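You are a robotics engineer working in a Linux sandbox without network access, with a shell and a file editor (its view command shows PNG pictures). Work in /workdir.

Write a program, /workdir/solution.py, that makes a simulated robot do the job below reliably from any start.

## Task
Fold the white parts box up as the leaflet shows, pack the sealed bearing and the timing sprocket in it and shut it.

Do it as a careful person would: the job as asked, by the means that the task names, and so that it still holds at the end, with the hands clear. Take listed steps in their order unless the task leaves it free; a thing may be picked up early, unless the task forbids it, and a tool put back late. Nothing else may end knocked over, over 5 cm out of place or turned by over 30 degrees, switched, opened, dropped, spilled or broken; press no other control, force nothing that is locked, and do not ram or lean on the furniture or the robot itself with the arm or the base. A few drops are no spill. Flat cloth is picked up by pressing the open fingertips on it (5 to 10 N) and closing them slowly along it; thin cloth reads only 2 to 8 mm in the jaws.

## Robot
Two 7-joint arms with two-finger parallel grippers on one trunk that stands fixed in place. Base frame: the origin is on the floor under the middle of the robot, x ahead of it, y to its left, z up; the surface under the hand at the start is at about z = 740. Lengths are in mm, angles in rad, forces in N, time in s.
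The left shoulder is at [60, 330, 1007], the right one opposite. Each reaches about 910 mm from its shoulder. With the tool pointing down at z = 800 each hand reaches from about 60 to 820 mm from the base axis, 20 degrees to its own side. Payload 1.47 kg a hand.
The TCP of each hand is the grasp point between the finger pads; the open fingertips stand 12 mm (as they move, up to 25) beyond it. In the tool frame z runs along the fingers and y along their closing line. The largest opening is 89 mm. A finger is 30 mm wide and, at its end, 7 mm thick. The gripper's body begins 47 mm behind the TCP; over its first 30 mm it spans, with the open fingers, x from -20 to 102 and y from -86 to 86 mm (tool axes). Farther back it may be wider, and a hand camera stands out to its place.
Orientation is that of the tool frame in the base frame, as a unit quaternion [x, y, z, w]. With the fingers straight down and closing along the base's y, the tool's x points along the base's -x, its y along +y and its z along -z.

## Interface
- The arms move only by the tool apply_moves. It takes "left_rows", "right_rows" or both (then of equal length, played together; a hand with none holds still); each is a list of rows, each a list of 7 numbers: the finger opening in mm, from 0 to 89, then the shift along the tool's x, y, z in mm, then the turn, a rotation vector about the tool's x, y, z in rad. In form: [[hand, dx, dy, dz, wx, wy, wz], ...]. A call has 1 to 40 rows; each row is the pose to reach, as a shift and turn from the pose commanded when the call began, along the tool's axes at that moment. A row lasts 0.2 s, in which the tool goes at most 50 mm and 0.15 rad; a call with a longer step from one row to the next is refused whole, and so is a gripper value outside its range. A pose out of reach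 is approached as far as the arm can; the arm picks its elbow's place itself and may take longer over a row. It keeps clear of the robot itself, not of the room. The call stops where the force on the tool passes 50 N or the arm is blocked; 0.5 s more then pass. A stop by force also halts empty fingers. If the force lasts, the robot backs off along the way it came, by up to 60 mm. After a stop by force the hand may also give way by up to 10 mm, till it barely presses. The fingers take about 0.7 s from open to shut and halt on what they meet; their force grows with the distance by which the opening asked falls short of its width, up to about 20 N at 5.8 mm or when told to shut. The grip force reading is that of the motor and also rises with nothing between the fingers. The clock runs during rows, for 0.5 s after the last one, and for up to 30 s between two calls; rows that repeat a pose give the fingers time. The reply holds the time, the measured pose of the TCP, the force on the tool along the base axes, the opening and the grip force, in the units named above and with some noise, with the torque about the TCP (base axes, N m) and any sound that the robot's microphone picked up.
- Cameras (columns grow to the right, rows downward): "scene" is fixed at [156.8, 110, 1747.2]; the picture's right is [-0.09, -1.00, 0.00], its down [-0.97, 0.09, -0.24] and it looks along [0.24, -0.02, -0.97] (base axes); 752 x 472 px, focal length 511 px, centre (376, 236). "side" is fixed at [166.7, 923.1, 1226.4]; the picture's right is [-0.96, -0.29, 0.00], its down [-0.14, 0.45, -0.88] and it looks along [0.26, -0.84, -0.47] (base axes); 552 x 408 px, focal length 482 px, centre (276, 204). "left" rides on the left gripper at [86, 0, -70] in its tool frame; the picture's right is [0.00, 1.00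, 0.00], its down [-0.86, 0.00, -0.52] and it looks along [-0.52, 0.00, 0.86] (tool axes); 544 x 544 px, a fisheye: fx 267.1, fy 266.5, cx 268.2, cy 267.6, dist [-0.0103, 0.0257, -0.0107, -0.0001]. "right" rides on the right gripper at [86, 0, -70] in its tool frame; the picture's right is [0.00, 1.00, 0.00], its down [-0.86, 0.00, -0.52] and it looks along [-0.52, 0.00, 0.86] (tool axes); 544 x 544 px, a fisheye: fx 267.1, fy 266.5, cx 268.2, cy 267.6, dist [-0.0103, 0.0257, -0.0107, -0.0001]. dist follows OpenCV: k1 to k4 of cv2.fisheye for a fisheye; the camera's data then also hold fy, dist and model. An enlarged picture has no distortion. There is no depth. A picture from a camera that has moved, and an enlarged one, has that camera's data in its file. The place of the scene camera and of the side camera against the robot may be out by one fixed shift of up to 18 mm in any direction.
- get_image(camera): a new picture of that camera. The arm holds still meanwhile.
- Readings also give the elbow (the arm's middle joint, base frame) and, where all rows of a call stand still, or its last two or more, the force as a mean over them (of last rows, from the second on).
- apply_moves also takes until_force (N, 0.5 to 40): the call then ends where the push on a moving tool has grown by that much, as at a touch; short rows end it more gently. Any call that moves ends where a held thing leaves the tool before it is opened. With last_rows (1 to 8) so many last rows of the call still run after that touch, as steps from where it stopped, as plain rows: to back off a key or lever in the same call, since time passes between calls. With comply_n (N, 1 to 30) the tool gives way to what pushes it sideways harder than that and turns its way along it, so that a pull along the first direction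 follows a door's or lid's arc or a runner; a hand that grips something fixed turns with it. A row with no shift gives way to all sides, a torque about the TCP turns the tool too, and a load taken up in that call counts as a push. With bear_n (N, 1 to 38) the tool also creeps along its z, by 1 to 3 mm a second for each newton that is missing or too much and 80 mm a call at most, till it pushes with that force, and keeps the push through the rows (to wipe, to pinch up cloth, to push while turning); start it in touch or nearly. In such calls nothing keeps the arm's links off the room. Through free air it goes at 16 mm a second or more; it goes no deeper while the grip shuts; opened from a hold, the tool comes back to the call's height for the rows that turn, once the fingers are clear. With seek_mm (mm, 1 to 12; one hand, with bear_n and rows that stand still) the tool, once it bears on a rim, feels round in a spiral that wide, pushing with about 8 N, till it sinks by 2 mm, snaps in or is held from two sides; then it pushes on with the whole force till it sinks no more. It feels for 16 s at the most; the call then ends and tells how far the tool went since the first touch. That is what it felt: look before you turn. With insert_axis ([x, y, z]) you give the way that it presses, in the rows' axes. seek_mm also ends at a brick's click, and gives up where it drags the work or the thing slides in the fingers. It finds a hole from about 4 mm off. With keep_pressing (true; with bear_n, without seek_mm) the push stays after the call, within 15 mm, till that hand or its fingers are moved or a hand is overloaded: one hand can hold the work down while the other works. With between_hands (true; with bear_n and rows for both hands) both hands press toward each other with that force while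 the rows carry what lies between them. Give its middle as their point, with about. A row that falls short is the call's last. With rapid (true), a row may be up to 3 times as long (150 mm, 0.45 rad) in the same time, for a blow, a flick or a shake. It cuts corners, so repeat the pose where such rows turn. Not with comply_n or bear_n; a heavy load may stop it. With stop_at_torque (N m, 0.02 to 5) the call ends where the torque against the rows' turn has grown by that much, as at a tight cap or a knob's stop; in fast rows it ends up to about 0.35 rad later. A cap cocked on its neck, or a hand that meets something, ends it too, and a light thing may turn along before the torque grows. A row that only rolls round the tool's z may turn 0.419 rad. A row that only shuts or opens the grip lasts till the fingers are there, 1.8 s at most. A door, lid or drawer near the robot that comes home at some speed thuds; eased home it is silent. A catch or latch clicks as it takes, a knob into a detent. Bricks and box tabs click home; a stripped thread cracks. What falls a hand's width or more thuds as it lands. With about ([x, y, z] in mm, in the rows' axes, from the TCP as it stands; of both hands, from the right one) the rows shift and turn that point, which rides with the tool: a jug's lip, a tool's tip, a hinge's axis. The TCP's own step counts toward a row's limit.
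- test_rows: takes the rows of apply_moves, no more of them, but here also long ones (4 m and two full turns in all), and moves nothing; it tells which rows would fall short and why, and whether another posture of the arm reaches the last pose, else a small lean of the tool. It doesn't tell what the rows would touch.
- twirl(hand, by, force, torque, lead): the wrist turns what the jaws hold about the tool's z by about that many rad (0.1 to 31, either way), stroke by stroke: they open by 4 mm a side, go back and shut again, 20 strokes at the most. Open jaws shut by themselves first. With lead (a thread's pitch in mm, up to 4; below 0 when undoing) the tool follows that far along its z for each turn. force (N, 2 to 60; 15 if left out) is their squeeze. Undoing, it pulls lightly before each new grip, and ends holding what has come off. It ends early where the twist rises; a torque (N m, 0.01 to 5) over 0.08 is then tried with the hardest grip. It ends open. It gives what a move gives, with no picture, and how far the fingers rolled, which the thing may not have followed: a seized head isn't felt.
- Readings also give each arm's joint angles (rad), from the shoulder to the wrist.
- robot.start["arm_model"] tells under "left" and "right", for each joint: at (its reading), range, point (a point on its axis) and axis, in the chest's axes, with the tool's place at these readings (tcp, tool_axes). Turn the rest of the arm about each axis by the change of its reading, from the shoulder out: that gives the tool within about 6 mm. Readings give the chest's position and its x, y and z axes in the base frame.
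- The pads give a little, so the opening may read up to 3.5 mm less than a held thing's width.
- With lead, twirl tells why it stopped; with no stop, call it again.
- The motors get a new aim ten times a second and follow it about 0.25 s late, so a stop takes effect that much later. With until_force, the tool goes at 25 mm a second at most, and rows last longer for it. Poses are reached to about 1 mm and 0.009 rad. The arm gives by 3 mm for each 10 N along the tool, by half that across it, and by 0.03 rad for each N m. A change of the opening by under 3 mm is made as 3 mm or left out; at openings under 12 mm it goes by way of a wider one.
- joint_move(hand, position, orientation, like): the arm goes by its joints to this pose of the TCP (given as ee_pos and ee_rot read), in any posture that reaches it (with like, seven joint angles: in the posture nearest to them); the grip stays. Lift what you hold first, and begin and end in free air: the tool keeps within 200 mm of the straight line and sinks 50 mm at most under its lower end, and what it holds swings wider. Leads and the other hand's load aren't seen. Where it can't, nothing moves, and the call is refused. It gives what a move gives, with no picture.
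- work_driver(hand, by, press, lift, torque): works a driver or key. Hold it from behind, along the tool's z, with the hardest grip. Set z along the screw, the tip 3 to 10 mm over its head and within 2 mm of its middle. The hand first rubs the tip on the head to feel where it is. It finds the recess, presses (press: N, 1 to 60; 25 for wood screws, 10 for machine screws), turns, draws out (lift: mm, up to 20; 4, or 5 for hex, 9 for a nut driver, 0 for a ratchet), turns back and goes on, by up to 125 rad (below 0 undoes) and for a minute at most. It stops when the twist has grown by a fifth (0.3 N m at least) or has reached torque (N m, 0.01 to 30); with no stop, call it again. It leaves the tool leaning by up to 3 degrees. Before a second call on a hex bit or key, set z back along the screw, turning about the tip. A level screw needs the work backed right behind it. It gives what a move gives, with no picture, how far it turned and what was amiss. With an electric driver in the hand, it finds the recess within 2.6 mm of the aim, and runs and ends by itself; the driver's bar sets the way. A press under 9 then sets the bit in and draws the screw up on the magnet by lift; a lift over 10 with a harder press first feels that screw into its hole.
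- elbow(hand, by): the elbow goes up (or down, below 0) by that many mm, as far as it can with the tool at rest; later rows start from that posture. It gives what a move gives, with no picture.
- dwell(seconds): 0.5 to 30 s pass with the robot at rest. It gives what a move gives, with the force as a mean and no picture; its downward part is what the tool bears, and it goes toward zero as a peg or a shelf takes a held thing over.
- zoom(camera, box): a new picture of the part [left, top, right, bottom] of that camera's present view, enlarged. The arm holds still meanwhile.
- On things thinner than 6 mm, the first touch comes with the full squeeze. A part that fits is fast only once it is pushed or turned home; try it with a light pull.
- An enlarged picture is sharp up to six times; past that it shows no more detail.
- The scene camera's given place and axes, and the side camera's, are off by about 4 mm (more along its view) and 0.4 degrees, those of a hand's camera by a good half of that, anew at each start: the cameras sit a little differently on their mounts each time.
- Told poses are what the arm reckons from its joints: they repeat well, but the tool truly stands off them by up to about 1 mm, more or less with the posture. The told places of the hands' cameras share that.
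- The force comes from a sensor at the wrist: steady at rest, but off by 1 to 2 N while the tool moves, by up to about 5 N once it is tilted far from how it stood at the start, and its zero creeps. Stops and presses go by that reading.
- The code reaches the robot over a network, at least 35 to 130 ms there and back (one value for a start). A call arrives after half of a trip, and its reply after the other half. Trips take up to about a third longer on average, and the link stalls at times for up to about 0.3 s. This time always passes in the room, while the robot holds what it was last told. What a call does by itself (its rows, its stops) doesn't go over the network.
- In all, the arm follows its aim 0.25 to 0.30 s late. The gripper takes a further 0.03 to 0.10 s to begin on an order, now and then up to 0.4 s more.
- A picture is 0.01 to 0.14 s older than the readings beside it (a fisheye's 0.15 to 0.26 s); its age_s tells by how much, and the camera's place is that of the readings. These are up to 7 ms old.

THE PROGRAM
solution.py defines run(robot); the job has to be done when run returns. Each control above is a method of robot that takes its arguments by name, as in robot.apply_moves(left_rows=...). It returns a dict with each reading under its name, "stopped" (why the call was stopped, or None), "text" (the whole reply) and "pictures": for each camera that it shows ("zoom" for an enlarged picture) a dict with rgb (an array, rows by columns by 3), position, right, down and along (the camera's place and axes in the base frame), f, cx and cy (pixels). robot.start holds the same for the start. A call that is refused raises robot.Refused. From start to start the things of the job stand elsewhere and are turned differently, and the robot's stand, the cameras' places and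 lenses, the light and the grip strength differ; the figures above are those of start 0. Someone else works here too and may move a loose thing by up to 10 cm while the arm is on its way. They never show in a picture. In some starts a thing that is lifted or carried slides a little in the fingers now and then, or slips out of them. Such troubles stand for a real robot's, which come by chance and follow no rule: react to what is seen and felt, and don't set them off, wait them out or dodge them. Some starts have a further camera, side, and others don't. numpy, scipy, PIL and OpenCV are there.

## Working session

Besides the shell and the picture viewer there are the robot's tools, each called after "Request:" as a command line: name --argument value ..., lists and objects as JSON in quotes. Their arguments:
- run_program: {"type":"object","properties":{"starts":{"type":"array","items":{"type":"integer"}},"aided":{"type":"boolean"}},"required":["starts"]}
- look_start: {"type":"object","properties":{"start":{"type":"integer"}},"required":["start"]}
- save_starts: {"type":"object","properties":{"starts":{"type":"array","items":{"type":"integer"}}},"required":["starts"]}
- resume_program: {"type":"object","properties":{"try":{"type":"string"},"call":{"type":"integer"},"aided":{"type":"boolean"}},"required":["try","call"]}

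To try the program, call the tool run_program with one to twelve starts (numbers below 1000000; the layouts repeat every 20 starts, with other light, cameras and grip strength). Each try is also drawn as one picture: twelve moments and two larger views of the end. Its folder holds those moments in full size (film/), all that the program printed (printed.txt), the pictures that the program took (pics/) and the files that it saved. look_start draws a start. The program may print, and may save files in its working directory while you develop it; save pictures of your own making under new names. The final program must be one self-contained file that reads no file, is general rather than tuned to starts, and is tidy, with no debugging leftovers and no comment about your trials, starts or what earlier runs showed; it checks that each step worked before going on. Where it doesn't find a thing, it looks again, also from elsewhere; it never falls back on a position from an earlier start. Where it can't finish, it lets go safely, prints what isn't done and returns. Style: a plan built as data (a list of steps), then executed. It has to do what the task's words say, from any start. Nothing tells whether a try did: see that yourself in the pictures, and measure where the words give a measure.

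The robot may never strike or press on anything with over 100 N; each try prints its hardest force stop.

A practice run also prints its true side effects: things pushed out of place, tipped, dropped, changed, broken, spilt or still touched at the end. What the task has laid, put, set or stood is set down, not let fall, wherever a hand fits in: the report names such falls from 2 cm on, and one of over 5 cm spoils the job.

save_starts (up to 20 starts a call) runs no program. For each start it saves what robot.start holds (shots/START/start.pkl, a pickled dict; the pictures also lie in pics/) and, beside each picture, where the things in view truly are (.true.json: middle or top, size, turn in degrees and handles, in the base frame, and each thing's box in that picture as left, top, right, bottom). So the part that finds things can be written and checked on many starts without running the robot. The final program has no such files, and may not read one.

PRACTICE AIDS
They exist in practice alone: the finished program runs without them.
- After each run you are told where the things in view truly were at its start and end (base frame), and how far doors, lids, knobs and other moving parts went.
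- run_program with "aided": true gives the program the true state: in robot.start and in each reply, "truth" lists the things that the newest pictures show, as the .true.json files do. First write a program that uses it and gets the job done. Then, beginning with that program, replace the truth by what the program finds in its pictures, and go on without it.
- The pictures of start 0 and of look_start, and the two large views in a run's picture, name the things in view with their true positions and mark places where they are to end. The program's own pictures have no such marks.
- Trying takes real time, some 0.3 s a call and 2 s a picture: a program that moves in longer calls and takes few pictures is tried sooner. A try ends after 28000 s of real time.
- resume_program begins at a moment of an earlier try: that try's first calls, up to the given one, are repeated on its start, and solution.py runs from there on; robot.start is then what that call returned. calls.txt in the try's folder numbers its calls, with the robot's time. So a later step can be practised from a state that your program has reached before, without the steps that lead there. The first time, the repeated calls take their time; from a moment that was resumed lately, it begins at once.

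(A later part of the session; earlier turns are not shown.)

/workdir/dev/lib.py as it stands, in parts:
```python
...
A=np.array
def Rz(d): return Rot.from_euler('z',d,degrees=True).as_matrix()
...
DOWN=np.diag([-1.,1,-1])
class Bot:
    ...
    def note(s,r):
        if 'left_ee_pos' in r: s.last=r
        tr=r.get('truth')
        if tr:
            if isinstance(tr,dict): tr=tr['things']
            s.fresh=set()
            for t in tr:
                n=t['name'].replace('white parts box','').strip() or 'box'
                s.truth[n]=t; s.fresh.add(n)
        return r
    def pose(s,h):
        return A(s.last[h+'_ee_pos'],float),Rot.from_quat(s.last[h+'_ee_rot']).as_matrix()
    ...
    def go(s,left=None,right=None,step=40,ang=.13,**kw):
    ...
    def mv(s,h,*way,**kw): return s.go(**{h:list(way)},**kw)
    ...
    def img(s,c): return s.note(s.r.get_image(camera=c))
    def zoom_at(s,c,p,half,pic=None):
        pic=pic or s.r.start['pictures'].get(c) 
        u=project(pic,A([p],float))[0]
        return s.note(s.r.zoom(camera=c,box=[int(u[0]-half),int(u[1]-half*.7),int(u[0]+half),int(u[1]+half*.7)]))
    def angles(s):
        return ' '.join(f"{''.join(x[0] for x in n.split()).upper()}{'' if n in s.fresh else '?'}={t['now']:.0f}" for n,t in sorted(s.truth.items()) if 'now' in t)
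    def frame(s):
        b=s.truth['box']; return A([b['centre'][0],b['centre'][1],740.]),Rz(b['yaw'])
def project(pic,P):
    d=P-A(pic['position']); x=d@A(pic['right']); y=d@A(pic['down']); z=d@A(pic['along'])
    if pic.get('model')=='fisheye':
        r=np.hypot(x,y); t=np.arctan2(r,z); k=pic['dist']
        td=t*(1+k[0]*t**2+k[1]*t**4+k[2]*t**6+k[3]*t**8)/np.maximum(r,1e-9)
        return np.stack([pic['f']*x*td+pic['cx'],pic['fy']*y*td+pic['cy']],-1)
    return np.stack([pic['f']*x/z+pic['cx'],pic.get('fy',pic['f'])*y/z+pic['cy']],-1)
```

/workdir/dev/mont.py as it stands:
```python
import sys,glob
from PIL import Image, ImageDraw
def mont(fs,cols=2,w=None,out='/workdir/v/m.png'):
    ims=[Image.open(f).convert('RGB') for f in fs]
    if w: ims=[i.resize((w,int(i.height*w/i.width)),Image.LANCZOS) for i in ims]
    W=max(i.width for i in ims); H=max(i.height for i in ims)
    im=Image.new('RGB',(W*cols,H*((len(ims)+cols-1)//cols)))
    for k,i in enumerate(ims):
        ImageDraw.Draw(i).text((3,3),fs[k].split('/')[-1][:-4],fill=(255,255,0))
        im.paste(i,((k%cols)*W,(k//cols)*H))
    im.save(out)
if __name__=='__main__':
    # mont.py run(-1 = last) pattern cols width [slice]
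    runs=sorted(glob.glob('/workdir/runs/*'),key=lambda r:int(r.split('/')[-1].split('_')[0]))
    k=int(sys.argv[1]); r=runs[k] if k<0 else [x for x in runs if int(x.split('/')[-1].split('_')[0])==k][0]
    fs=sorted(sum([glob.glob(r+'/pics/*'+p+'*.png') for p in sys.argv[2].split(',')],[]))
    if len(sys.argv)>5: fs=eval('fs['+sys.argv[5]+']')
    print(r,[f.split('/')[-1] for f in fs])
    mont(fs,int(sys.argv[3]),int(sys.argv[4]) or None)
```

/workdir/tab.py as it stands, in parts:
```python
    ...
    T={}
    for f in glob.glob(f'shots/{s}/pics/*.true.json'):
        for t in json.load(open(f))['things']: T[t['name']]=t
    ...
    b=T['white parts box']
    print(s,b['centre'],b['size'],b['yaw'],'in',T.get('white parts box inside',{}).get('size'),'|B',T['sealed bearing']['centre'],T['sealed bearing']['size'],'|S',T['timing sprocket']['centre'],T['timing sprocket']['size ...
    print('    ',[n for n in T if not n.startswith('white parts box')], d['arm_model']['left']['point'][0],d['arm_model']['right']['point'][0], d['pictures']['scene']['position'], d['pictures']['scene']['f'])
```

View /workdir/v/m2.png

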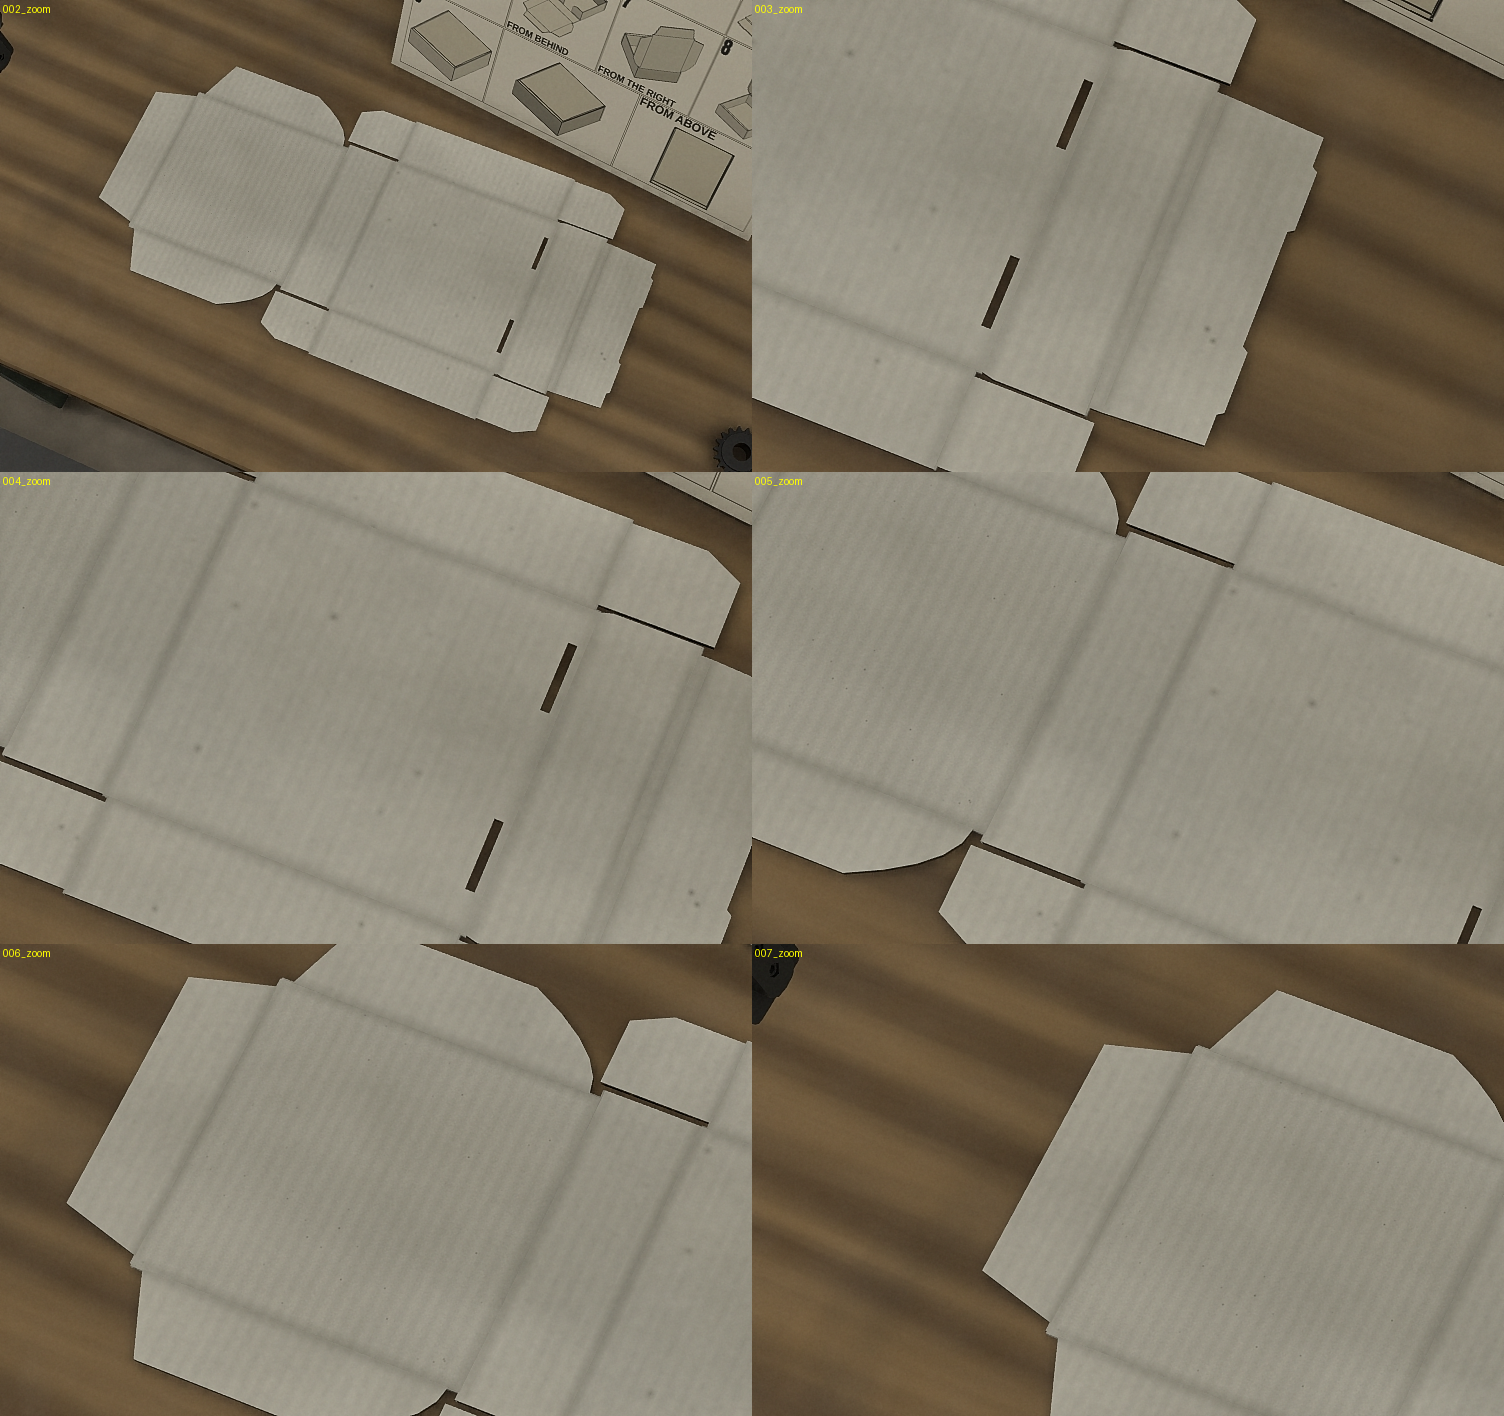

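View /workdir/v/m.png

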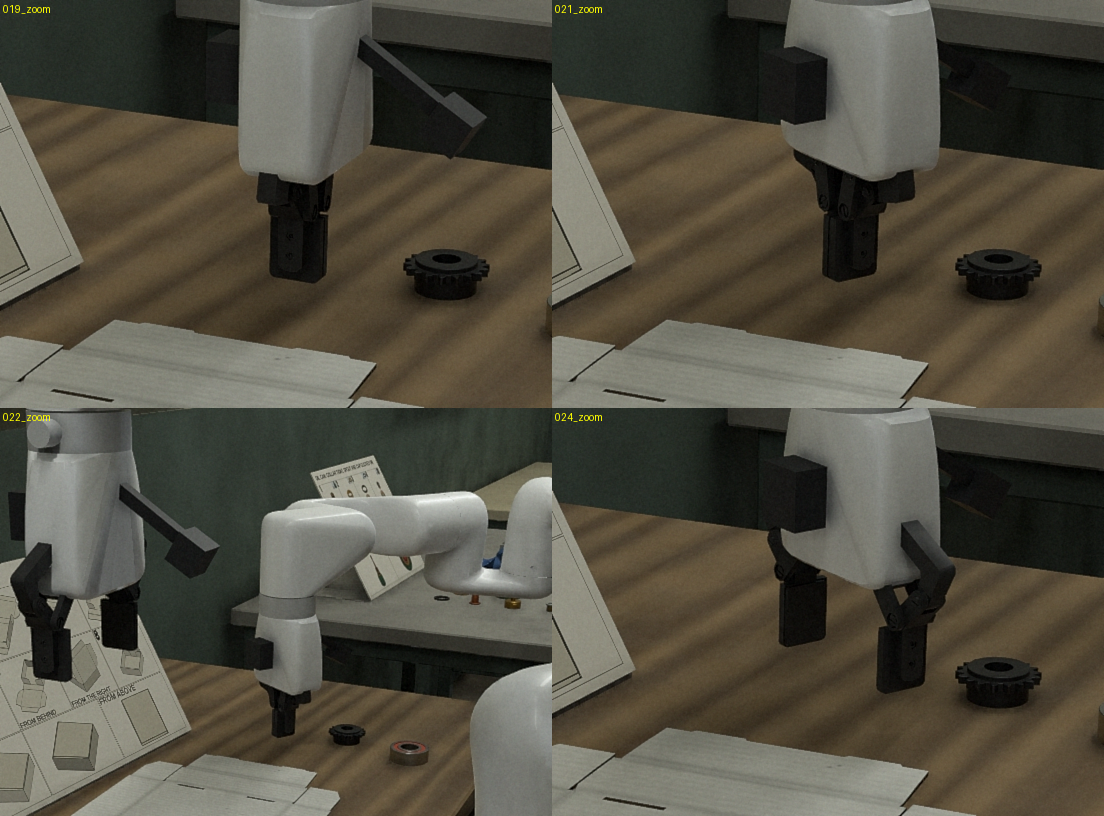

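```bash
cd /workdir; cat > dev/rect.py <<'E'
import sys,json,cv2,numpy as np
sys.path.insert(0,'/workdir/dev')
from lib import *
def load(f):
    p=json.load(open(f[:-4]+'.json')); p['rgb']=cv2.imread(f)[:,:,::-1].copy(); return p
def rect(pic,o,B,xr,yr,s,z=3):
    # image: columns = -y, rows = -x
    ys=np.arange(yr[1],yr[0],-1/s); xs=np.arange(xr[1],xr[0],-1/s)
    Y,X=np.meshgrid(ys,xs); P=np.stack([X,Y,np.full_like(X,z)],-1).reshape(-1,3)@B.T+o
    u=project(pic,P).reshape(*X.shape,2).astype(np.float32)-.5
    return cv2.remap(pic['rgb'],u[...,0],u[...,1],cv2.INTER_CUBIC)
E
python3 - <<'E'
import sys; sys.path.insert(0,'/workdir/dev')
from rect import *
pic=load('runs/003_start7/pics/002_zoom.png')
o=A([490,57,740.]);B=Rz(1.4)
im=rect(pic,o,B,(-160,160),(-220,380),3)
g=im.astype(float); m=((g[...,2]/(g[...,0]+1)>.75)&(g.mean(2)>95)).astype(np.uint8)
cs,_=cv2.findContours(m,cv2.RETR_CCOMP,cv2.CHAIN_APPROX_NONE)
for c in sorted(cs,key=len)[::-1][:5]:
    a=cv2.approxPolyDP(c,2.5,True)[:,0]
    print([(round(160-v/3,1),round(380-u/3,1)) for u,v in a.tolist()])
cv2.imwrite('v/r.png',im[:,:,::-1])
E
```

```text
[(79.0, -197.7), (81.3, -172.3), (82.0, -144.7), (83.0, -142.0), (86.0, -142.7), (87.0, -139.7), (87.0, -98.7), (85.7, -87.7), (88.3, -86.7), (89.0, -90.3), (89.0, -147.0), (124.3, -146.7), (134.7, -127.3), (134.3, -94.3), (134.7, -88.3), (136.3, -87.0), (137.0, -83.7), (136.3, -69.3), (137.3, -65.7), (136.7, 60.0), (137.7, 76.7), (137.3, 89.7), (135.0, 95.0), (135.7, 130.0), (125.3, 150.3), (89.7, 150.7), (89.3, 93.3), (88.3, 91.7), (86.7, 92.0), (85.3, 97.7), (86.0, 145.7), (82.3, 146.7), (81.3, 149.3), (82.0, 153.3), (89.7, 154.3), (99.0, 160.7), (107.0, 169.0), (116.0, 182.7), (125.0, 200.7), (125.0, 297.7), (82.3, 314.7), (82.7, 320.7), (76.7, 322.0), (65.0,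 364.3), (-66.7, 364.7), (-78.7, 322.3), (-84.7, 320.7), (-84.7, 315.0), (-127.3, 297.0), (-127.7, 201.0), (-118.7, 183.0), (-103.7, 162.7), (-93.0, 155.0), (-84.7, 152.3), (-85.3, 147.7), (-89.0, 146.7), (-88.7, 95.3), (-90.0, 92.0), (-91.7, 92.0), (-92.7, 93.7), (-91.7, 146.0), (-92.7, 151.0), (-127.3, 150.7), (-138.3, 130.7), (-138.0, 94.3), (-140.3, 92.0), (-140.0, -8.3), (-141.0, -86.7), (-138.7, -87.7), (-138.7, -126.3), (-129.0, -146.3), (-93.0, -146.7), (-92.7, -87.0), (-90.7, -87.0), (-89.3, -90.7), (-90.7, -94.7), (-91.0, -141.3), (-87.3, -142.0), (-86.3, -143.7), (-86.0, -164.7), (-83.3, -197.3), (-68.3, -197.3), (-65.7, -200.3), (-63.7, -200.7), (-34.3, -200.3), (-33.0, -198.0), (-27.7, -197.0), (28.0, -197.3), (30.3, -200.7), (61.0, -200.7), (63.7, -197.3)]
[(160.0, -105.3), (146.0, -219.7), (155.7, -219.3), (160.0, -186.0), (160.0, -165.3), (158.7, -164.7), (160.0, -164.3), (159.0, -162.3), (160.0, -161.7)]
[(65.0, -81.3), (64.7, -85.7), (30.3, -86.0), (27.0, -84.7), (28.0, -80.7)]
[(-31.0, -81.3), (-32.0, -85.7), (-66.0, -86.0), (-68.7, -84.7), (-68.0, -80.7)]
[(160.0, -195.7), (157.0, -219.7), (158.7, -219.7), (159.7, -213.3)]
```

View /workdir/v/r.png

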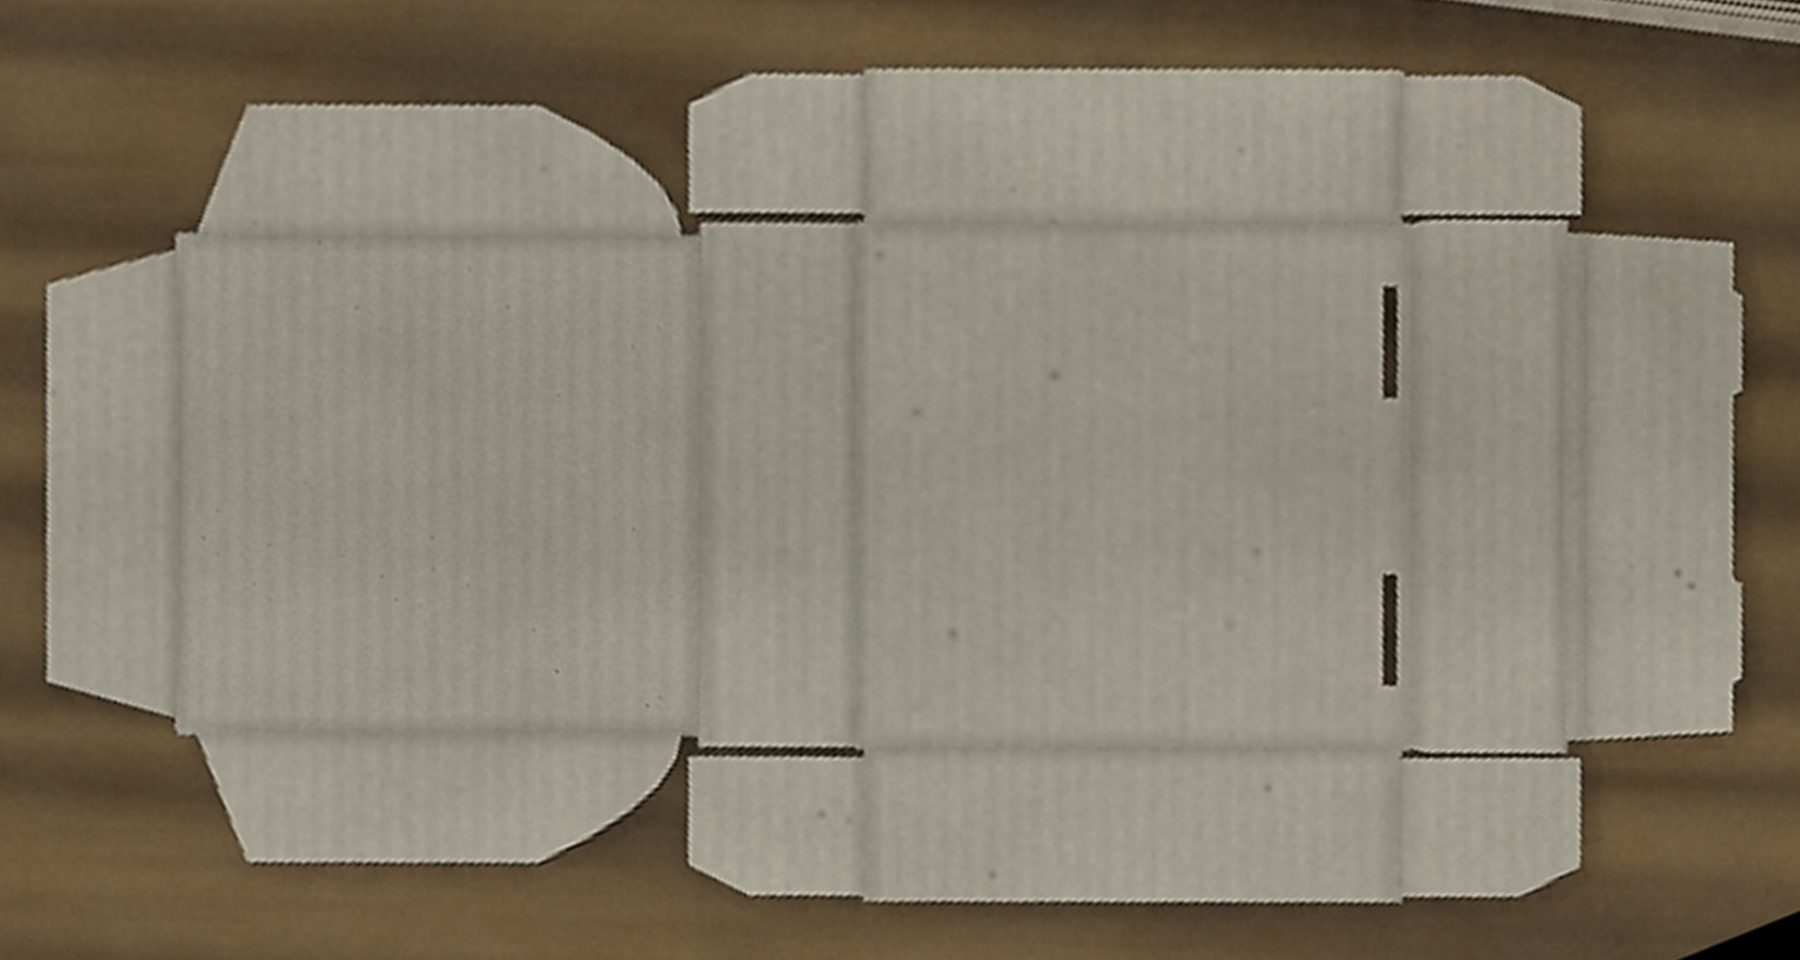

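```bash
cd /workdir; python3 - <<'E'
import json,glob,numpy as np,collections,sys
sys.path.insert(0,'dev'); from lib import *
acc=collections.defaultdict(list); yaws={}
for s in range(20):
    T={}
    for f in glob.glob(f'shots/{s}/pics/*.true.json'):
        for t in json.load(open(f))['things']: T[t['name'].replace('white parts box','').strip()]=t
    o=A(T['']['centre']); d=A(T['lid']['centre'])-A(T['front wall']['centre'])
    yaw=np.degrees(np.arctan2(d[1],d[0]))-90; B=Rz(yaw); yaws[s]=round(yaw,1)
    for n,t in T.items():
        if 'pivot' in t:
            for k in ('pivot','centre'): acc[n,k].append((A(t[k])-o)@B)
            if 'handles' in t: acc[n,'h'].append((A(t['handles'][0])-o)@B)
    if 'leaflet' in T: print(s,T['leaflet'],(A(T['leaflet']['centre'])-o)@B, round(yaw))
    acc['inside','top'].append((A(T['inside']['top'])-o)@B)
    print(s,'B',(A(T['sealed bearing']['centre'])-o)@B,'S',(A(T['timing sprocket']['centre'])-o)@B)
for k in sorted(acc): print(k,np.mean(acc[k],0)[:2],np.std(acc[k],0)[:2],len(acc[k]))
print(yaws)
E
```

```text
0 B [-129.6 -245.7    8. ] S [-256.  -108.3    9. ]
1 {'name': 'leaflet', 'centre': [719.0, 174.0, 873.0], 'size': [420.0, 193.0, 265.0], 'yaw': -101.0, 'tilt': 0, 'foot_top_z': [740.0, 1005.0], 'box': [-36, 256, 265, 501]} [ 285.8 -159.8  132. ] 22
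1 B [-191.6 -175.6    8. ] S [-102.  -350.4    9. ]
2 B [  92.2 -266.4    8. ] S [ 116.  -195.3    9. ]
3 B [-271.  -150.5    8. ] S [ -20.7 -251.6    9. ]
4 {'name': 'leaflet', 'centre': [789.0, 228.0, 873.0], 'size': [420.0, 193.0, 265.0], 'yaw': -78.0, 'tilt': 0, 'foot_top_z': [740.0, 1005.0], 'box': [146, 282, 450, 441]} [386.7 143.8 132. ] -4
4 B [  63.7 -340.6    8. ] S [ 150.2 -345.2    9. ]
5 B [  -2.  -402.2    8. ] S [ 119.1 -289.2    9. ]
6 B [ -19.2 -301.5    8. ] S [  74.5 -240.4    9. ]
7 B [-175.  -305.6    8. ] S [ -75.8 -338.1    9. ]
8 {'name': 'leaflet', 'centre': [807.0, 268.0, 873.0], 'size': [420.0, 193.0, 265.0], 'yaw': -81.0, 'tilt': 0, 'foot_top_z': [740.0, 1005.0], 'box': [130, 263, 480, 429]} [382.1 -23.  132. ] 30
8 B [-126.8 -181.8    8. ] S [  67.1 -309.9    9. ]Traceback (most recent call last):
  File "<stdin>", line 8, in <module>
KeyError: 'lid'
```

```bash
cd /workdir; cat > dev/tr.py <<'E'
import json,glob,numpy as np,collections,sys
sys.path.insert(0,'/workdir/dev'); from lib import *
def truth(s):
    T={}
    for f in glob.glob(f'/workdir/shots/{s}/pics/*.true.json'):
        for t in json.load(open(f))['things']: T[t['name'].replace('white parts box','').strip()]=t
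    ys={'lid flap':336,'lid':230,'back wall':117,'front wall':-117,'inner wall':-175,'':0,'wall top':-146}
    n=[k for k in ys if k in T]; c=np.polyfit([ys[k] for k in n],[T[k]['centre'][:2] for k in n],1)
    yaw=np.degrees(np.arctan2(c[0][1],c[0][0]))-90
    return T,A([*T['']['centre'][:2],740.]),yaw
if __name__=='__main__':
  acc=collections.defaultdict(list)
  for s in range(20):
    T,o,yaw=truth(s); B=Rz(yaw)
    for n,t in T.items():
        if 'pivot' in t:
            for k in ('pivot','centre'): acc[n,k].append((A(t[k])-o)@B)
    print(s,o[:2],round(yaw,1),'B',((A(T['sealed bearing']['centre'])-o)@B)[:2],'S',((A(T['timing sprocket']['centre'])-o)@B)[:2], (((A(T['leaflet']['centre'])-o)@B)[:2],T['leaflet']['yaw']) if 'leaflet' in T else '')
  for k in sorted(acc): print(k,np.mean(acc[k],0)[:2],end='; ')
E
python3 dev/tr.py
```

```text
0 [485. 130.] 23.7 B [-129.5 -245.7] S [-256.  -108.3] 
1 [394. 214.] 22.2 B [-191.5 -175.8] S [-101.8 -350.5] (array([ 285.9, -159.7]), -101.0)
2 [522. -58.] 9.3 B [  92.4 -266.3] S [ 116.1 -195.2] 
3 [470.  31.] 22.0 B [-271.  -150.5] S [ -20.7 -251.6] 
4 [394. 109.] -3.6 B [  63.3 -340.7] S [ 149.8 -345.3] (array([386.8, 143.4]), -78.0)
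5 [463. 173.] -4.1 B [  -2.1 -402.2] S [ 119.1 -289.2] 
6 [498. 159.] 5.0 B [ -19.2 -301.5] S [  74.4 -240.4] 
7 [490.  57.] 1.4 B [-174.6 -305.8] S [ -75.4 -338.2] 
8 [466.  94.] 30.4 B [-126.6 -181.9] S [  67.3 -309.8] (array([382.2, -22.7]), -81.0)
9 [423. 107.] 28.2 B [-199.2 -263.1] S [ -66.  -391.3] (array([ 364. , -127.4]), -77.0)
10 [578. -23.] 20.9 B [-178.4 -176. ] S [  -1.6 -262.6] 
11 [494. 223.] 8.9 B [-106.4 -306.3] S [ -18.9 -361.4] 
12 [514. 125.] -18.3 B [ 215.9 -267.8] S [  66.8 -339.2] 
13 [535.  61.] -20.7 B [ 103.3 -257.1] S [ 267.8 -157.6] 
14 [386.  69.] 7.9 B [-136.3 -282.9] S [  63.6 -362.2] (array([270.2,  69.4]), -91.0)
15 [406. 133.] -5.1 B [ 109.5 -235.1] S [ 191.5 -230.8] 
16 [564. 100.] -1.7 B [-146.8 -243.5] S [ -17.8 -343.7] 
17 [504. 113.] -19.3 B [ -12.8 -230.1] S [ 158.5 -156.5] (array([259.6, 245.3]), -89.0)
18 [508. 129.] -11.4 B [ 139.3 -279.9] S [   2.5 -254.6] 
19 [501. 184.] 39.6 B [-200.2 -152.3] S [-118.5 -379.7] 
('back wall', 'centre') [  0.1 117.4]; ('back wall', 'pivot') [ 0.  91.4]; ('front wall', 'centre') [   0.1 -117.3]; ('front wall', 'pivot') [  0.  -91.6]; ('inner wall', 'centre') [  -0.  -174.5]; ('inner wall', 'pivot') [   0.1 -149.5]; ('left back ear', 'centre') [-112.   116.8]; ('left back ear', 'pivot') [-112.8   88.4]; ('left front ear', 'centre') [-112.1 -117.5]; ('left front ear', 'pivot') [-112.7  -88.3]; ('left lid wing', 'centre') [-101.8  232.5]; ('left lid wing', 'pivot') [-82.  229.4]; ('left side', 'centre') [-112.1    0. ]; ('left side', 'pivot') [-86.4   0.1]; ('lid', 'centre') [  0.  229.3]; ('lid', 'pivot') [ -0.  142.6]; ('lid flap', 'centre') [  0.1 336.9]; ('lid flap', 'pivot') [ -0.  315.9]; ('right back ear', 'centre') [112.1 116.8]; ('right back ear', 'pivot') [112.7  88.2]; ('right front ear',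 'centre') [ 112.  -117.4]; ('right front ear', 'pivot') [112.8 -88.1]; ('right lid wing', 'centre') [102.  232.6]; ('right lid wing', 'pivot') [ 82.1 229.6]; ('right side', 'centre') [112.2  -0.1]; ('right side', 'pivot') [86.6 -0.1]; ('wall top', 'centre') [   0.1 -146.3]; ('wall top', 'pivot') [  -0.  -142.6]; 
```

```bash
cd /workdir/dev; cat >> lib.py <<'E'
def yawR(psi): return Rz(psi)@DOWN
def turn(b,h,psi,p=None,w=None):
    """waypoints turning hand h to the unwrapped yaw psi (left 0..330, right -330..0)"""
    p0,R0,_=b.cmd[h]; j=b.last[h+'_joint angles']
    cur=np.degrees(np.arctan2(-R0[1,0],-R0[0,0]))
    sh=A([60,330 if h=='left' else -330]); az=np.degrees(np.arctan2(p0[1]-sh[1],p0[0]-sh[0]))
    est=(180+np.degrees(j[6])+az) if h=='left' else (-180-np.degrees(j[6])+az)
    cur+=360*round((est-cur)/360)
    n=max(1,int(abs(psi-cur)/60)+1); p=p0 if p is None else A(p,float)
    return [(p0+(p-p0)*i/n,yawR(cur+(psi-cur)*i/n),w) for i in range(1,n+1)]
E
cat > e2.py <<'E'
def run(robot):
    b=Bot(robot); o,B=b.frame(); B=Rz(1.4); Y=1.4
    W=lambda x,y,z:o+B@[x,y,z]
    b.go(left=turn(b,'left',270+Y,W(30,70,150),0),right=turn(b,'right',-270+Y,W(-158,-50,150),0))
    print(b.last['left_joint angles'],b.last['right_joint angles'])
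    b.go(left=[(W(30,70,31),None)],right=[(W(-158,-50,30),None)])
    r=b.mv('left',(None,None),(None,None),(None,None),(None,None),(None,None),bear_n=15,keep_pressing=True)
    print(r['left_ee_pos'],r['left_contact_force'],r['clock'])
    r=b.mv('right',(W(-158,-50,15),None),step=1,until_force=2)
    print(r['right_ee_pos'],r['right_contact_force'],r['clock'])
    z=r['right_ee_pos'][2]-740+.3
    b.mv('right',(W(-158,-50,z),None))
    r=b.mv('right',(W(-135,-50,z),None),step=1,until_force=3)
    q=(b.pose('right')[0]-o)@B; print(q,r['right_contact_force'],r['left_contact_force'])
    b.zoom_at('side',W(-138,-50,20),40)
    x0=q[0]
    for th in (0,3,6,10,15,20,30,45,60,75,90):
        t=np.radians(th)
        r=b.mv('right',(W(x0+1+52*(1-np.cos(t)),-50,z+min(52*np.sin(t),30)),None),step=2)
        b.img('side')
        print(th,(b.pose('right')[0]-o)@B,r['right_contact_force'],r['left_contact_force'],b.truth['left side']['now'],b.truth['box']['centre'])
    b.mv('right',(W(x0,-50,z+30),None),step=5)
    b.img('side'); print(b.angles())
    b.note(robot.dwell(seconds=10));print(b.angles());b.img('side'); print(b.angles())
E
./mk lib.py e2.py
```

```text
(no output)
```

Request:
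run_program --starts '[7]' --aided true

```text
start 7: the program ran to its end; ended at 46 s after 33 calls; force stops 0; side effects: parts carton is still touched; picture: runs/004_start7/film.png
truly, at the start (base frame, mm): white parts box middle [490.0, 57.0, 741.0], turned 1.0 degrees; sealed bearing middle [323.0, -253.0, 749.0], turned -153.0 degrees; white parts box inside top [489.0, 59.0, 743.0], turned 1.0 degrees; timing sprocket middle [423.0, -283.0, 750.0], turned 103.0 degrees; white parts box back wall middle [487.0, 174.0, 741.0], turned to -0.0 degrees (shut 90.0, open 0.0); white parts box left side middle [377.0, 54.0, 741.0], turned to 0.0 degrees (shut 90.0, open 0.0); white parts box left back ear middle [375.0, 171.0, 741.0], turned to 0.0 degrees (shut 90.0, open 0.0); white parts box right side middle [602.0, 60.0, 741.0], turned to 0.0 degrees (shut 90.0, open 0.0); white parts box right back ear middle [598.0, 176.0, 741.0], turned to 0.0 degrees (shut 90.0, open 0.0); white parts box front wall middle [493.0, -60.0, 741.0], turned to -0.0 degrees (shut 90.0, open 0.0); white parts box lid middle [484.0, 286.0, 741.0], turned to 0.0 degrees (shut 90.0, open 0.0); white parts box left front ear middle [381.0, -64.0, 741.0], turned to -0.0 degrees (shut 90.0, open 0.0); white parts box left lid wing middle [382.0, 287.0, 741.0], turned to 0.0 degrees (shut 90.0, open 0.0); white parts box wall top middle [493.0, -89.0, 741.0], turned to -0.0 degrees (shut 90.0, open 0.0); white parts box right front ear middle [605.0, -58.0, 741.0], turned to -0.0 degrees (shut 90.0, open 0.0); white parts box right lid wing middle [585.0, 292.0, 741.0], turned to 0.0 degrees (shut 90.0, open 0.0)
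truly, at the end (base frame, mm): white parts box middle [492.0, 55.0, 741.0], turned 1.0 degrees; sealed bearing middle [323.0, -253.0, 749.0], turned -153.0 degrees; white parts box inside top [492.0, 57.0, 743.0], turned 1.0 degrees; timing sprocket middle [423.0, -283.0, 750.0], turned 103.0 degrees; white parts box back wall middle [490.0, 173.0, 741.0], turned to 0.0 degrees (shut 90.0, open 0.0); white parts box left side middle [380.0, 53.0, 742.0], turned to 0.0 degrees (shut 90.0, open 0.0); white parts box left front ear middle [383.0, -65.0, 742.0], turned to -0.0 degrees (shut 90.0, open 0.0); white parts box right back ear middle [602.0, 175.0, 742.0], turned to 0.0 degrees (shut 90.0, open 0.0); white parts box right side middle [605.0, 58.0, 742.0], turned to 0.0 degrees (shut 90.0, open 0.0); white parts box left back ear middle [378.0, 169.0, 742.0], turned to 0.0 degrees (shut 90.0, open 0.0); white parts box lid middle [487.0, 285.0, 742.0], turned to -0.0 degrees (shut 90.0, open 0.0); white parts box front wall middle [495.0, -62.0, 742.0], turned to -0.0 degrees (shut 90.0, open 0.0); white parts box right lid wing middle [589.0, 290.0, 741.0], turned to 0.0 degrees (shut 90.0, open 0.0); white parts box wall top middle [496.0, -91.0, 742.0], turned to -0.0 degrees (shut 90.0, open 0.0); white parts box inner wall middle [497.0, -119.0, 742.0], turned to -0.0 degrees (shut 90.0, open 0.0); white parts box right front ear middle [607.0, -59.0, 742.0], turned to -0.0 degrees (shut 90.0, open 0.0)
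truly, parts that move: white parts box back wall turns from 90 (shut) to 0 (open) degrees: -0 at the start, -0 to -0 on the way, 0 at the end; white parts box left side turns from 90 (shut) to 0 (open) degrees: 0 at the start, 0 to 0 on the way, 0 at the end; white parts box left back ear turns from 90 (shut) to 0 (open) degrees: 0 at the start, 0 to 0 on the way, 0 at the end; white parts box right side turns from 90 (shut) to 0 (open) degrees: 0 at the start, 0 to 0 on the way, 0 at the end; white parts box right back ear turns from 90 (shut) to 0 (open) degrees: 0 at the start, 0 to 0 on the way, 0 at the end; white parts box front wall turns from 90 (shut) to 0 (open) degrees: -0 at the start, -0 to -0 on the way, -0 at the end; white parts box lid turns from 90 (shut) to 0 (open) degrees: 0 at the start, 0 to 0 on the way, -0 at the end; white parts box left front ear turns from 90 (shut) to 0 (open) degrees: -0 at the start, -0 to -0 on the way, -0 at the end
[0.473, 0.19, -0.061, 2.039, 0.017, 0.913, 2.002] [1.302, -0.026, -0.415, 2.304, -0.017, 0.864, 2.443]
[519.2, 127.3, 767.2] [-5.5, 2.5, 15.3] 11.4
  STOP stopped in row 9 (right hand): the force on the tool changed by as much as was asked; the commanded pose now lies on the row's line, as far along as the tool got
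[332.7, 3.7, 764.1] [-0.2, -0.3, -0.3] 13.7
  STOP stopped in row 9 (right hand): the force on the tool changed by as much as was asked; the commanded pose now lies on the row's line, as far along as the tool got
[-150.9  -50.2   24.2] [0.2, -0.4, -0.1] [-4.5, 2.1, 14.9]
0 [-150.3  -49.8   24.7] [0.3, -0.2, 0.0] [-4.4, 2.0, 14.7] 0.0 [491.0, 56.0, 741.0]
3 [-149.7  -50.    26.8] [0.1, -0.1, -0.1] [-4.3, 1.9, 14.5] 0.0 [491.0, 56.0, 741.0]
6 [-149.9  -50.2   29.4] [0.1, -0.1, 0.2] [-4.3, 1.9, 14.5] 0.0 [491.0, 56.0, 741.0]
10 [-148.9  -50.2   34.3] [0.1, 0.0, 0.1] [-4.2, 1.9, 14.4] 0.0 [491.0, 56.0, 741.0]
15 [-148.   -50.4   38.2] [-0.2, 0.1, -0.1] [-4.0, 1.8, 14.4] 0.0 [492.0, 56.0, 741.0]
20 [-146.3  -50.8   42.5] [-0.1, -0.3, 0.3] [-3.8, 1.6, 14.4] 0.0 [492.0, 56.0, 741.0]
30 [-142.6  -50.1   50.8] [-0.2, 0.2, -0.3] [-3.6, 1.4, 14.1] 0.0 [492.0, 56.0, 741.0]
45 [-134.3  -50.4   53.9] [0.0, 0.0, 0.0] [-3.5, 1.6, 14.3] 0.0 [492.0, 56.0, 741.0]
60 [-123.5  -50.8   54.3] [-0.3, -0.1, -0.3] [-4.1, 1.8, 15.9] 0.0 [492.0, 56.0, 741.0]
75 [-111.4  -50.1   54.7] [-0.1, 0.0, -0.2] [-3.6, 1.9, 15.5] 0.0 [492.0, 56.0, 741.0]
90 [-97.8 -50.8  54. ] [0.1, 0.1, -0.2] [-3.5, 1.7, 15.4] 0.0 [492.0, 56.0, 741.0]
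BW=0 FW=-0 IW=-0 LBE=0 LFE=-0 LLW?=0 LS=0 L=-0 RBE=0 RFE=-0 RLW=0 RS=0 WT=-0
BW=0 FW=-0 IW=-0 LBE=0 LFE=-0 LLW?=0 LS=0 L=-0 RBE=0 RFE=-0 RLW=0 RS=0 WT=-0
BW=0 FW=-0 IW=-0 LBE=0 LFE=-0 LLW?=0 LS=0 L=-0 RBE=0 RFE=-0 RLW=0 RS=0 WT=-0
```

```bash
cd /workdir; python3 dev/mont.py -1 zoom,side 2 0 1:3
```

```text
/workdir/runs/004_start7 ['009_zoom.png', '011_side.png']
```

View /workdir/v/m.png

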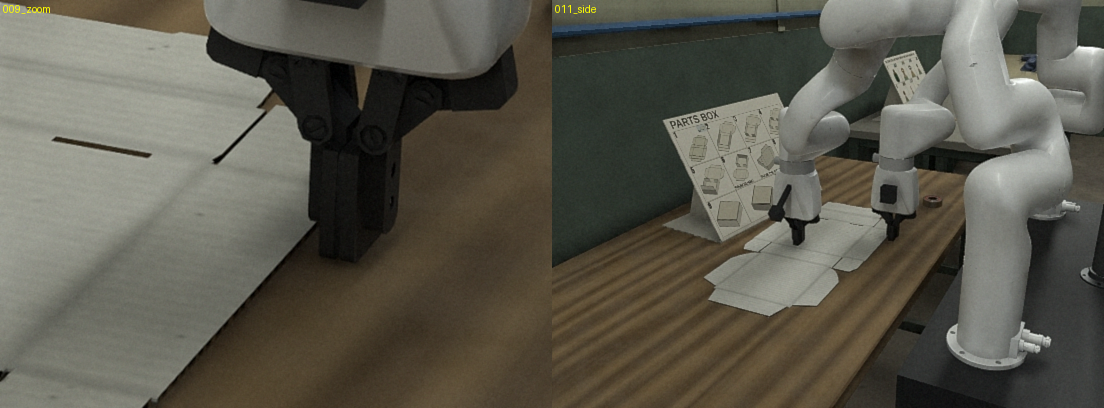

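```bash
cd /workdir/dev; cat > e2.py <<'E'
def run(robot):
    b=Bot(robot); o,B=b.frame(); B=Rz(1.4); Y=1.4
    W=lambda x,y,z:o+B@[x,y,z]
    b.go(left=turn(b,'left',270+Y,W(30,70,150),0),right=turn(b,'right',-270+Y,W(-158,-50,150),0))
    b.go(left=[(W(30,70,31),None)],right=[(W(-152,-50,30),None)])
    r=b.mv('left',(W(30,70,20),None),step=2)
    print(r['left_ee_pos'],r['left_contact_force'],r['clock'])
    z=24.6
    b.mv('right',(W(-152,-50,z),None),step=2)
    for x in (-148,-146,-145,-144,-143,-142):
        r=b.mv('right',(W(x,-50,z),None),step=1)
        q=(b.pose('right')[0]-o)@B; print(x,q,r['right_contact_force'],r['left_contact_force'])
        if r['right_contact_force'][0]<-4: break
    b.zoom_at('side',W(-138,-50,20),40)
    x0=x
    for th in (3,6,10,15,20,30,45,60,75,90):
        t=np.radians(th)
        r=b.mv('right',(W(x0+52*(1-np.cos(t)),-50,z+min(52*np.sin(t),30)),None),step=2)
        b.zoom_at('side',W(-138,-50,20),80)
        print(th,(b.pose('right')[0]-o)@B,r['right_contact_force'],r['left_contact_force'],b.truth['left side']['now'],b.truth['box']['centre'])
    b.mv('right',(W(x0,-50,z+30),None),step=5)
    b.img('side'); print(b.angles())
    b.note(robot.dwell(seconds=10));print(b.angles());b.img('side'); print(b.angles())
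E
./mk lib.py e2.py
```

```text
(no output)
```

Request:
run_program --starts '[7]' --aided true

```text
start 7: the program ran to its end; ended at 48 s after 35 calls; force stops 0; side effects: parts carton is still touched; picture: runs/005_start7/film.png
truly, at the start (base frame, mm): white parts box middle [490.0, 57.0, 741.0], turned 1.0 degrees; sealed bearing middle [323.0, -253.0, 749.0], turned -153.0 degrees; white parts box inside top [489.0, 59.0, 743.0], turned 1.0 degrees; timing sprocket middle [423.0, -283.0, 750.0], turned 103.0 degrees; white parts box back wall middle [487.0, 174.0, 741.0], turned to -0.0 degrees (shut 90.0, open 0.0); white parts box left side middle [377.0, 54.0, 741.0], turned to 0.0 degrees (shut 90.0, open 0.0); white parts box left back ear middle [375.0, 171.0, 741.0], turned to 0.0 degrees (shut 90.0, open 0.0); white parts box right side middle [602.0, 60.0, 741.0], turned to 0.0 degrees (shut 90.0, open 0.0); white parts box right back ear middle [598.0, 176.0, 741.0], turned to 0.0 degrees (shut 90.0, open 0.0); white parts box front wall middle [493.0, -60.0, 741.0], turned to -0.0 degrees (shut 90.0, open 0.0); white parts box lid middle [484.0, 286.0, 741.0], turned to 0.0 degrees (shut 90.0, open 0.0); white parts box left front ear middle [381.0, -64.0, 741.0], turned to -0.0 degrees (shut 90.0, open 0.0); white parts box left lid wing middle [382.0, 287.0, 741.0], turned to 0.0 degrees (shut 90.0, open 0.0); white parts box wall top middle [493.0, -89.0, 741.0], turned to -0.0 degrees (shut 90.0, open 0.0); white parts box right front ear middle [605.0, -58.0, 741.0], turned to -0.0 degrees (shut 90.0, open 0.0); white parts box right lid wing middle [585.0, 292.0, 741.0], turned to 0.0 degrees (shut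 90.0, open 0.0)
truly, at the end (base frame, mm): white parts box middle [492.0, 56.0, 741.0], turned 1.0 degrees; sealed bearing middle [323.0, -253.0, 749.0], turned -153.0 degrees; white parts box inside top [492.0, 57.0, 743.0], turned 1.0 degrees; timing sprocket middle [423.0, -283.0, 750.0], turned 103.0 degrees; white parts box back wall middle [489.0, 173.0, 741.0], turned to 0.0 degrees (shut 90.0, open 0.0); white parts box left side middle [380.0, 53.0, 742.0], turned to 0.0 degrees (shut 90.0, open 0.0); white parts box left front ear middle [383.0, -65.0, 742.0], turned to -0.0 degrees (shut 90.0, open 0.0); white parts box right back ear middle [601.0, 175.0, 742.0], turned to 0.0 degrees (shut 90.0, open 0.0); white parts box right side middle [604.0, 58.0, 742.0], turned to 0.0 degrees (shut 90.0, open 0.0); white parts box left back ear middle [377.0, 170.0, 742.0], turned to 0.0 degrees (shut 90.0, open 0.0); white parts box lid middle [486.0, 285.0, 742.0], turned to -0.0 degrees (shut 90.0, open 0.0); white parts box front wall middle [495.0, -62.0, 742.0], turned to -0.0 degrees (shut 90.0, open 0.0); white parts box right lid wing middle [588.0, 291.0, 742.0], turned to 0.0 degrees (shut 90.0, open 0.0); white parts box wall top middle [495.0, -90.0, 742.0], turned to -0.0 degrees (shut 90.0, open 0.0); white parts box inner wall middle [496.0, -119.0, 742.0], turned to -0.0 degrees (shut 90.0, open 0.0); white parts box right front ear middle [607.0, -59.0, 742.0], turned to -0.0 degrees (shut 90.0, open 0.0)
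truly, parts that move: white parts box back wall turns from 90 (shut) to 0 (open) degrees: -0 at the start, -0 to -0 on the way, 0 at the end; white parts box left side turns from 90 (shut) to 0 (open) degrees: 0 at the start, 0 to 0 on the way, 0 at the end; white parts box left back ear turns from 90 (shut) to 0 (open) degrees: 0 at the start, 0 to 0 on the way, 0 at the end; white parts box right side turns from 90 (shut) to 0 (open) degrees: 0 at the start, 0 to 0 on the way, 0 at the end; white parts box right back ear turns from 90 (shut) to 0 (open) degrees: 0 at the start, 0 to 0 on the way, 0 at the end; white parts box front wall turns from 90 (shut) to 0 (open) degrees: -0 at the start, -0 to -0 on the way, -0 at the end; white parts box lid turns from 90 (shut) to 0 (open) degrees: 0 at the start, 0 to 0 on the way, -0 at the end; white parts box left front ear turns from 90 (shut) to 0 (open) degrees: -0 at the start, -0 to -0 on the way, -0 at the end
[519.4, 127.0, 767.3] [-4.6, 1.8, 12.9] 11.9
-148 [-148.5  -50.1   24.9] [0.2, -0.3, -0.3] [-4.4, 1.8, 12.8]
-146 [-145.9  -50.    25.2] [-0.1, 0.2, 0.0] [-4.1, 1.6, 12.6]
-145 [-145.3  -49.9   24.1] [0.0, -0.4, 0.2] [-3.8, 1.7, 12.3]
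-144 [-143.9  -50.2   24.4] [-0.1, -0.2, -0.1] [-4.0, 1.6, 12.5]
-143 [-143.1  -49.9   24.4] [-0.4, -0.3, 0.2] [-3.7, 1.5, 12.3]
-142 [-142.5  -49.5   24.6] [-0.1, -0.1, 0.3] [-3.7, 1.4, 12.5]
3 [-141.8  -49.3   27.3] [0.3, 0.1, 0.1] [-3.5, 1.5, 12.2] 0.0 [491.0, 56.0, 741.0]
6 [-141.8  -50.5   30. ] [-0.3, 0.0, 0.1] [-3.6, 1.5, 12.4] 0.0 [491.0, 56.0, 741.0]
10 [-141.3  -50.4   33.5] [0.0, 0.0, -0.3] [-3.4, 1.3, 12.1] 0.0 [491.0, 56.0, 741.0]
15 [-139.9  -49.5   38.7] [-0.1, -0.1, -0.2] [-3.3, 1.2, 12.1] 0.0 [491.0, 56.0, 741.0]
20 [-139.3  -50.2   43. ] [-0.1, 0.0, -0.1] [-3.1, 1.3, 11.9] 0.0 [491.0, 56.0, 741.0]
30 [-134.9  -50.2   50.7] [0.4, 0.1, 0.0] [-2.9, 1.2, 11.8] 0.0 [491.0, 56.0, 741.0]
45 [-126.6  -49.8   54.6] [0.7, 0.2, -0.1] [-2.9, 1.0, 11.8] 0.0 [491.0, 56.0, 741.0]
60 [-115.7  -49.9   54.9] [-0.1, -0.3, -0.2] [-2.8, 1.0, 11.6] 0.0 [492.0, 56.0, 741.0]
75 [-103.   -49.7   55.1] [0.1, -0.1, 0.0] [-2.7, 0.9, 11.9] 0.0 [492.0, 56.0, 741.0]
90 [-89.8 -49.9  54.5] [-0.1, -0.1, -0.2] [-2.4, 1.0, 11.4] 0.0 [492.0, 56.0, 741.0]
BW=0 FW=-0 IW=-0 LBE=0 LFE=0 LLW?=0 LS=0 L=-0 RBE=0 RFE=-0 RLW=0 RS=0 WT=-0
BW=0 FW=-0 IW=-0 LBE=0 LFE=-0 LLW?=0 LS=0 L=-0 RBE=0 RFE=-0 RLW=0 RS=0 WT=-0
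BW=0 FW=-0 IW=-0 LBE=0 LFE=-0 LLW?=0 LS=0 L=-0 RBE=0 RFE=-0 RLW=0 RS=0 WT=-0
```

```bash
cd /workdir; cat runs/005_start7/calls.txt | head -16; python3 dev/mont.py -1 zoom 2 0 0:2
```

```text
1 8.6 s apply_moves
2 10.2 s apply_moves
3 11.9 s apply_moves
4 13.1 s apply_moves
5 14.7 s apply_moves
6 15.9 s apply_moves
7 16.9 s apply_moves
8 17.7 s apply_moves
9 18.5 s apply_moves
10 19.2 s apply_moves
11 19.3 s zoom
12 20.3 s apply_moves
13 20.3 s zoom
14 21.3 s apply_moves
15 21.4 s zoom
16 22.4 s apply_moves
/workdir/runs/005_start7 ['013_zoom.png', '016_zoom.png']
```

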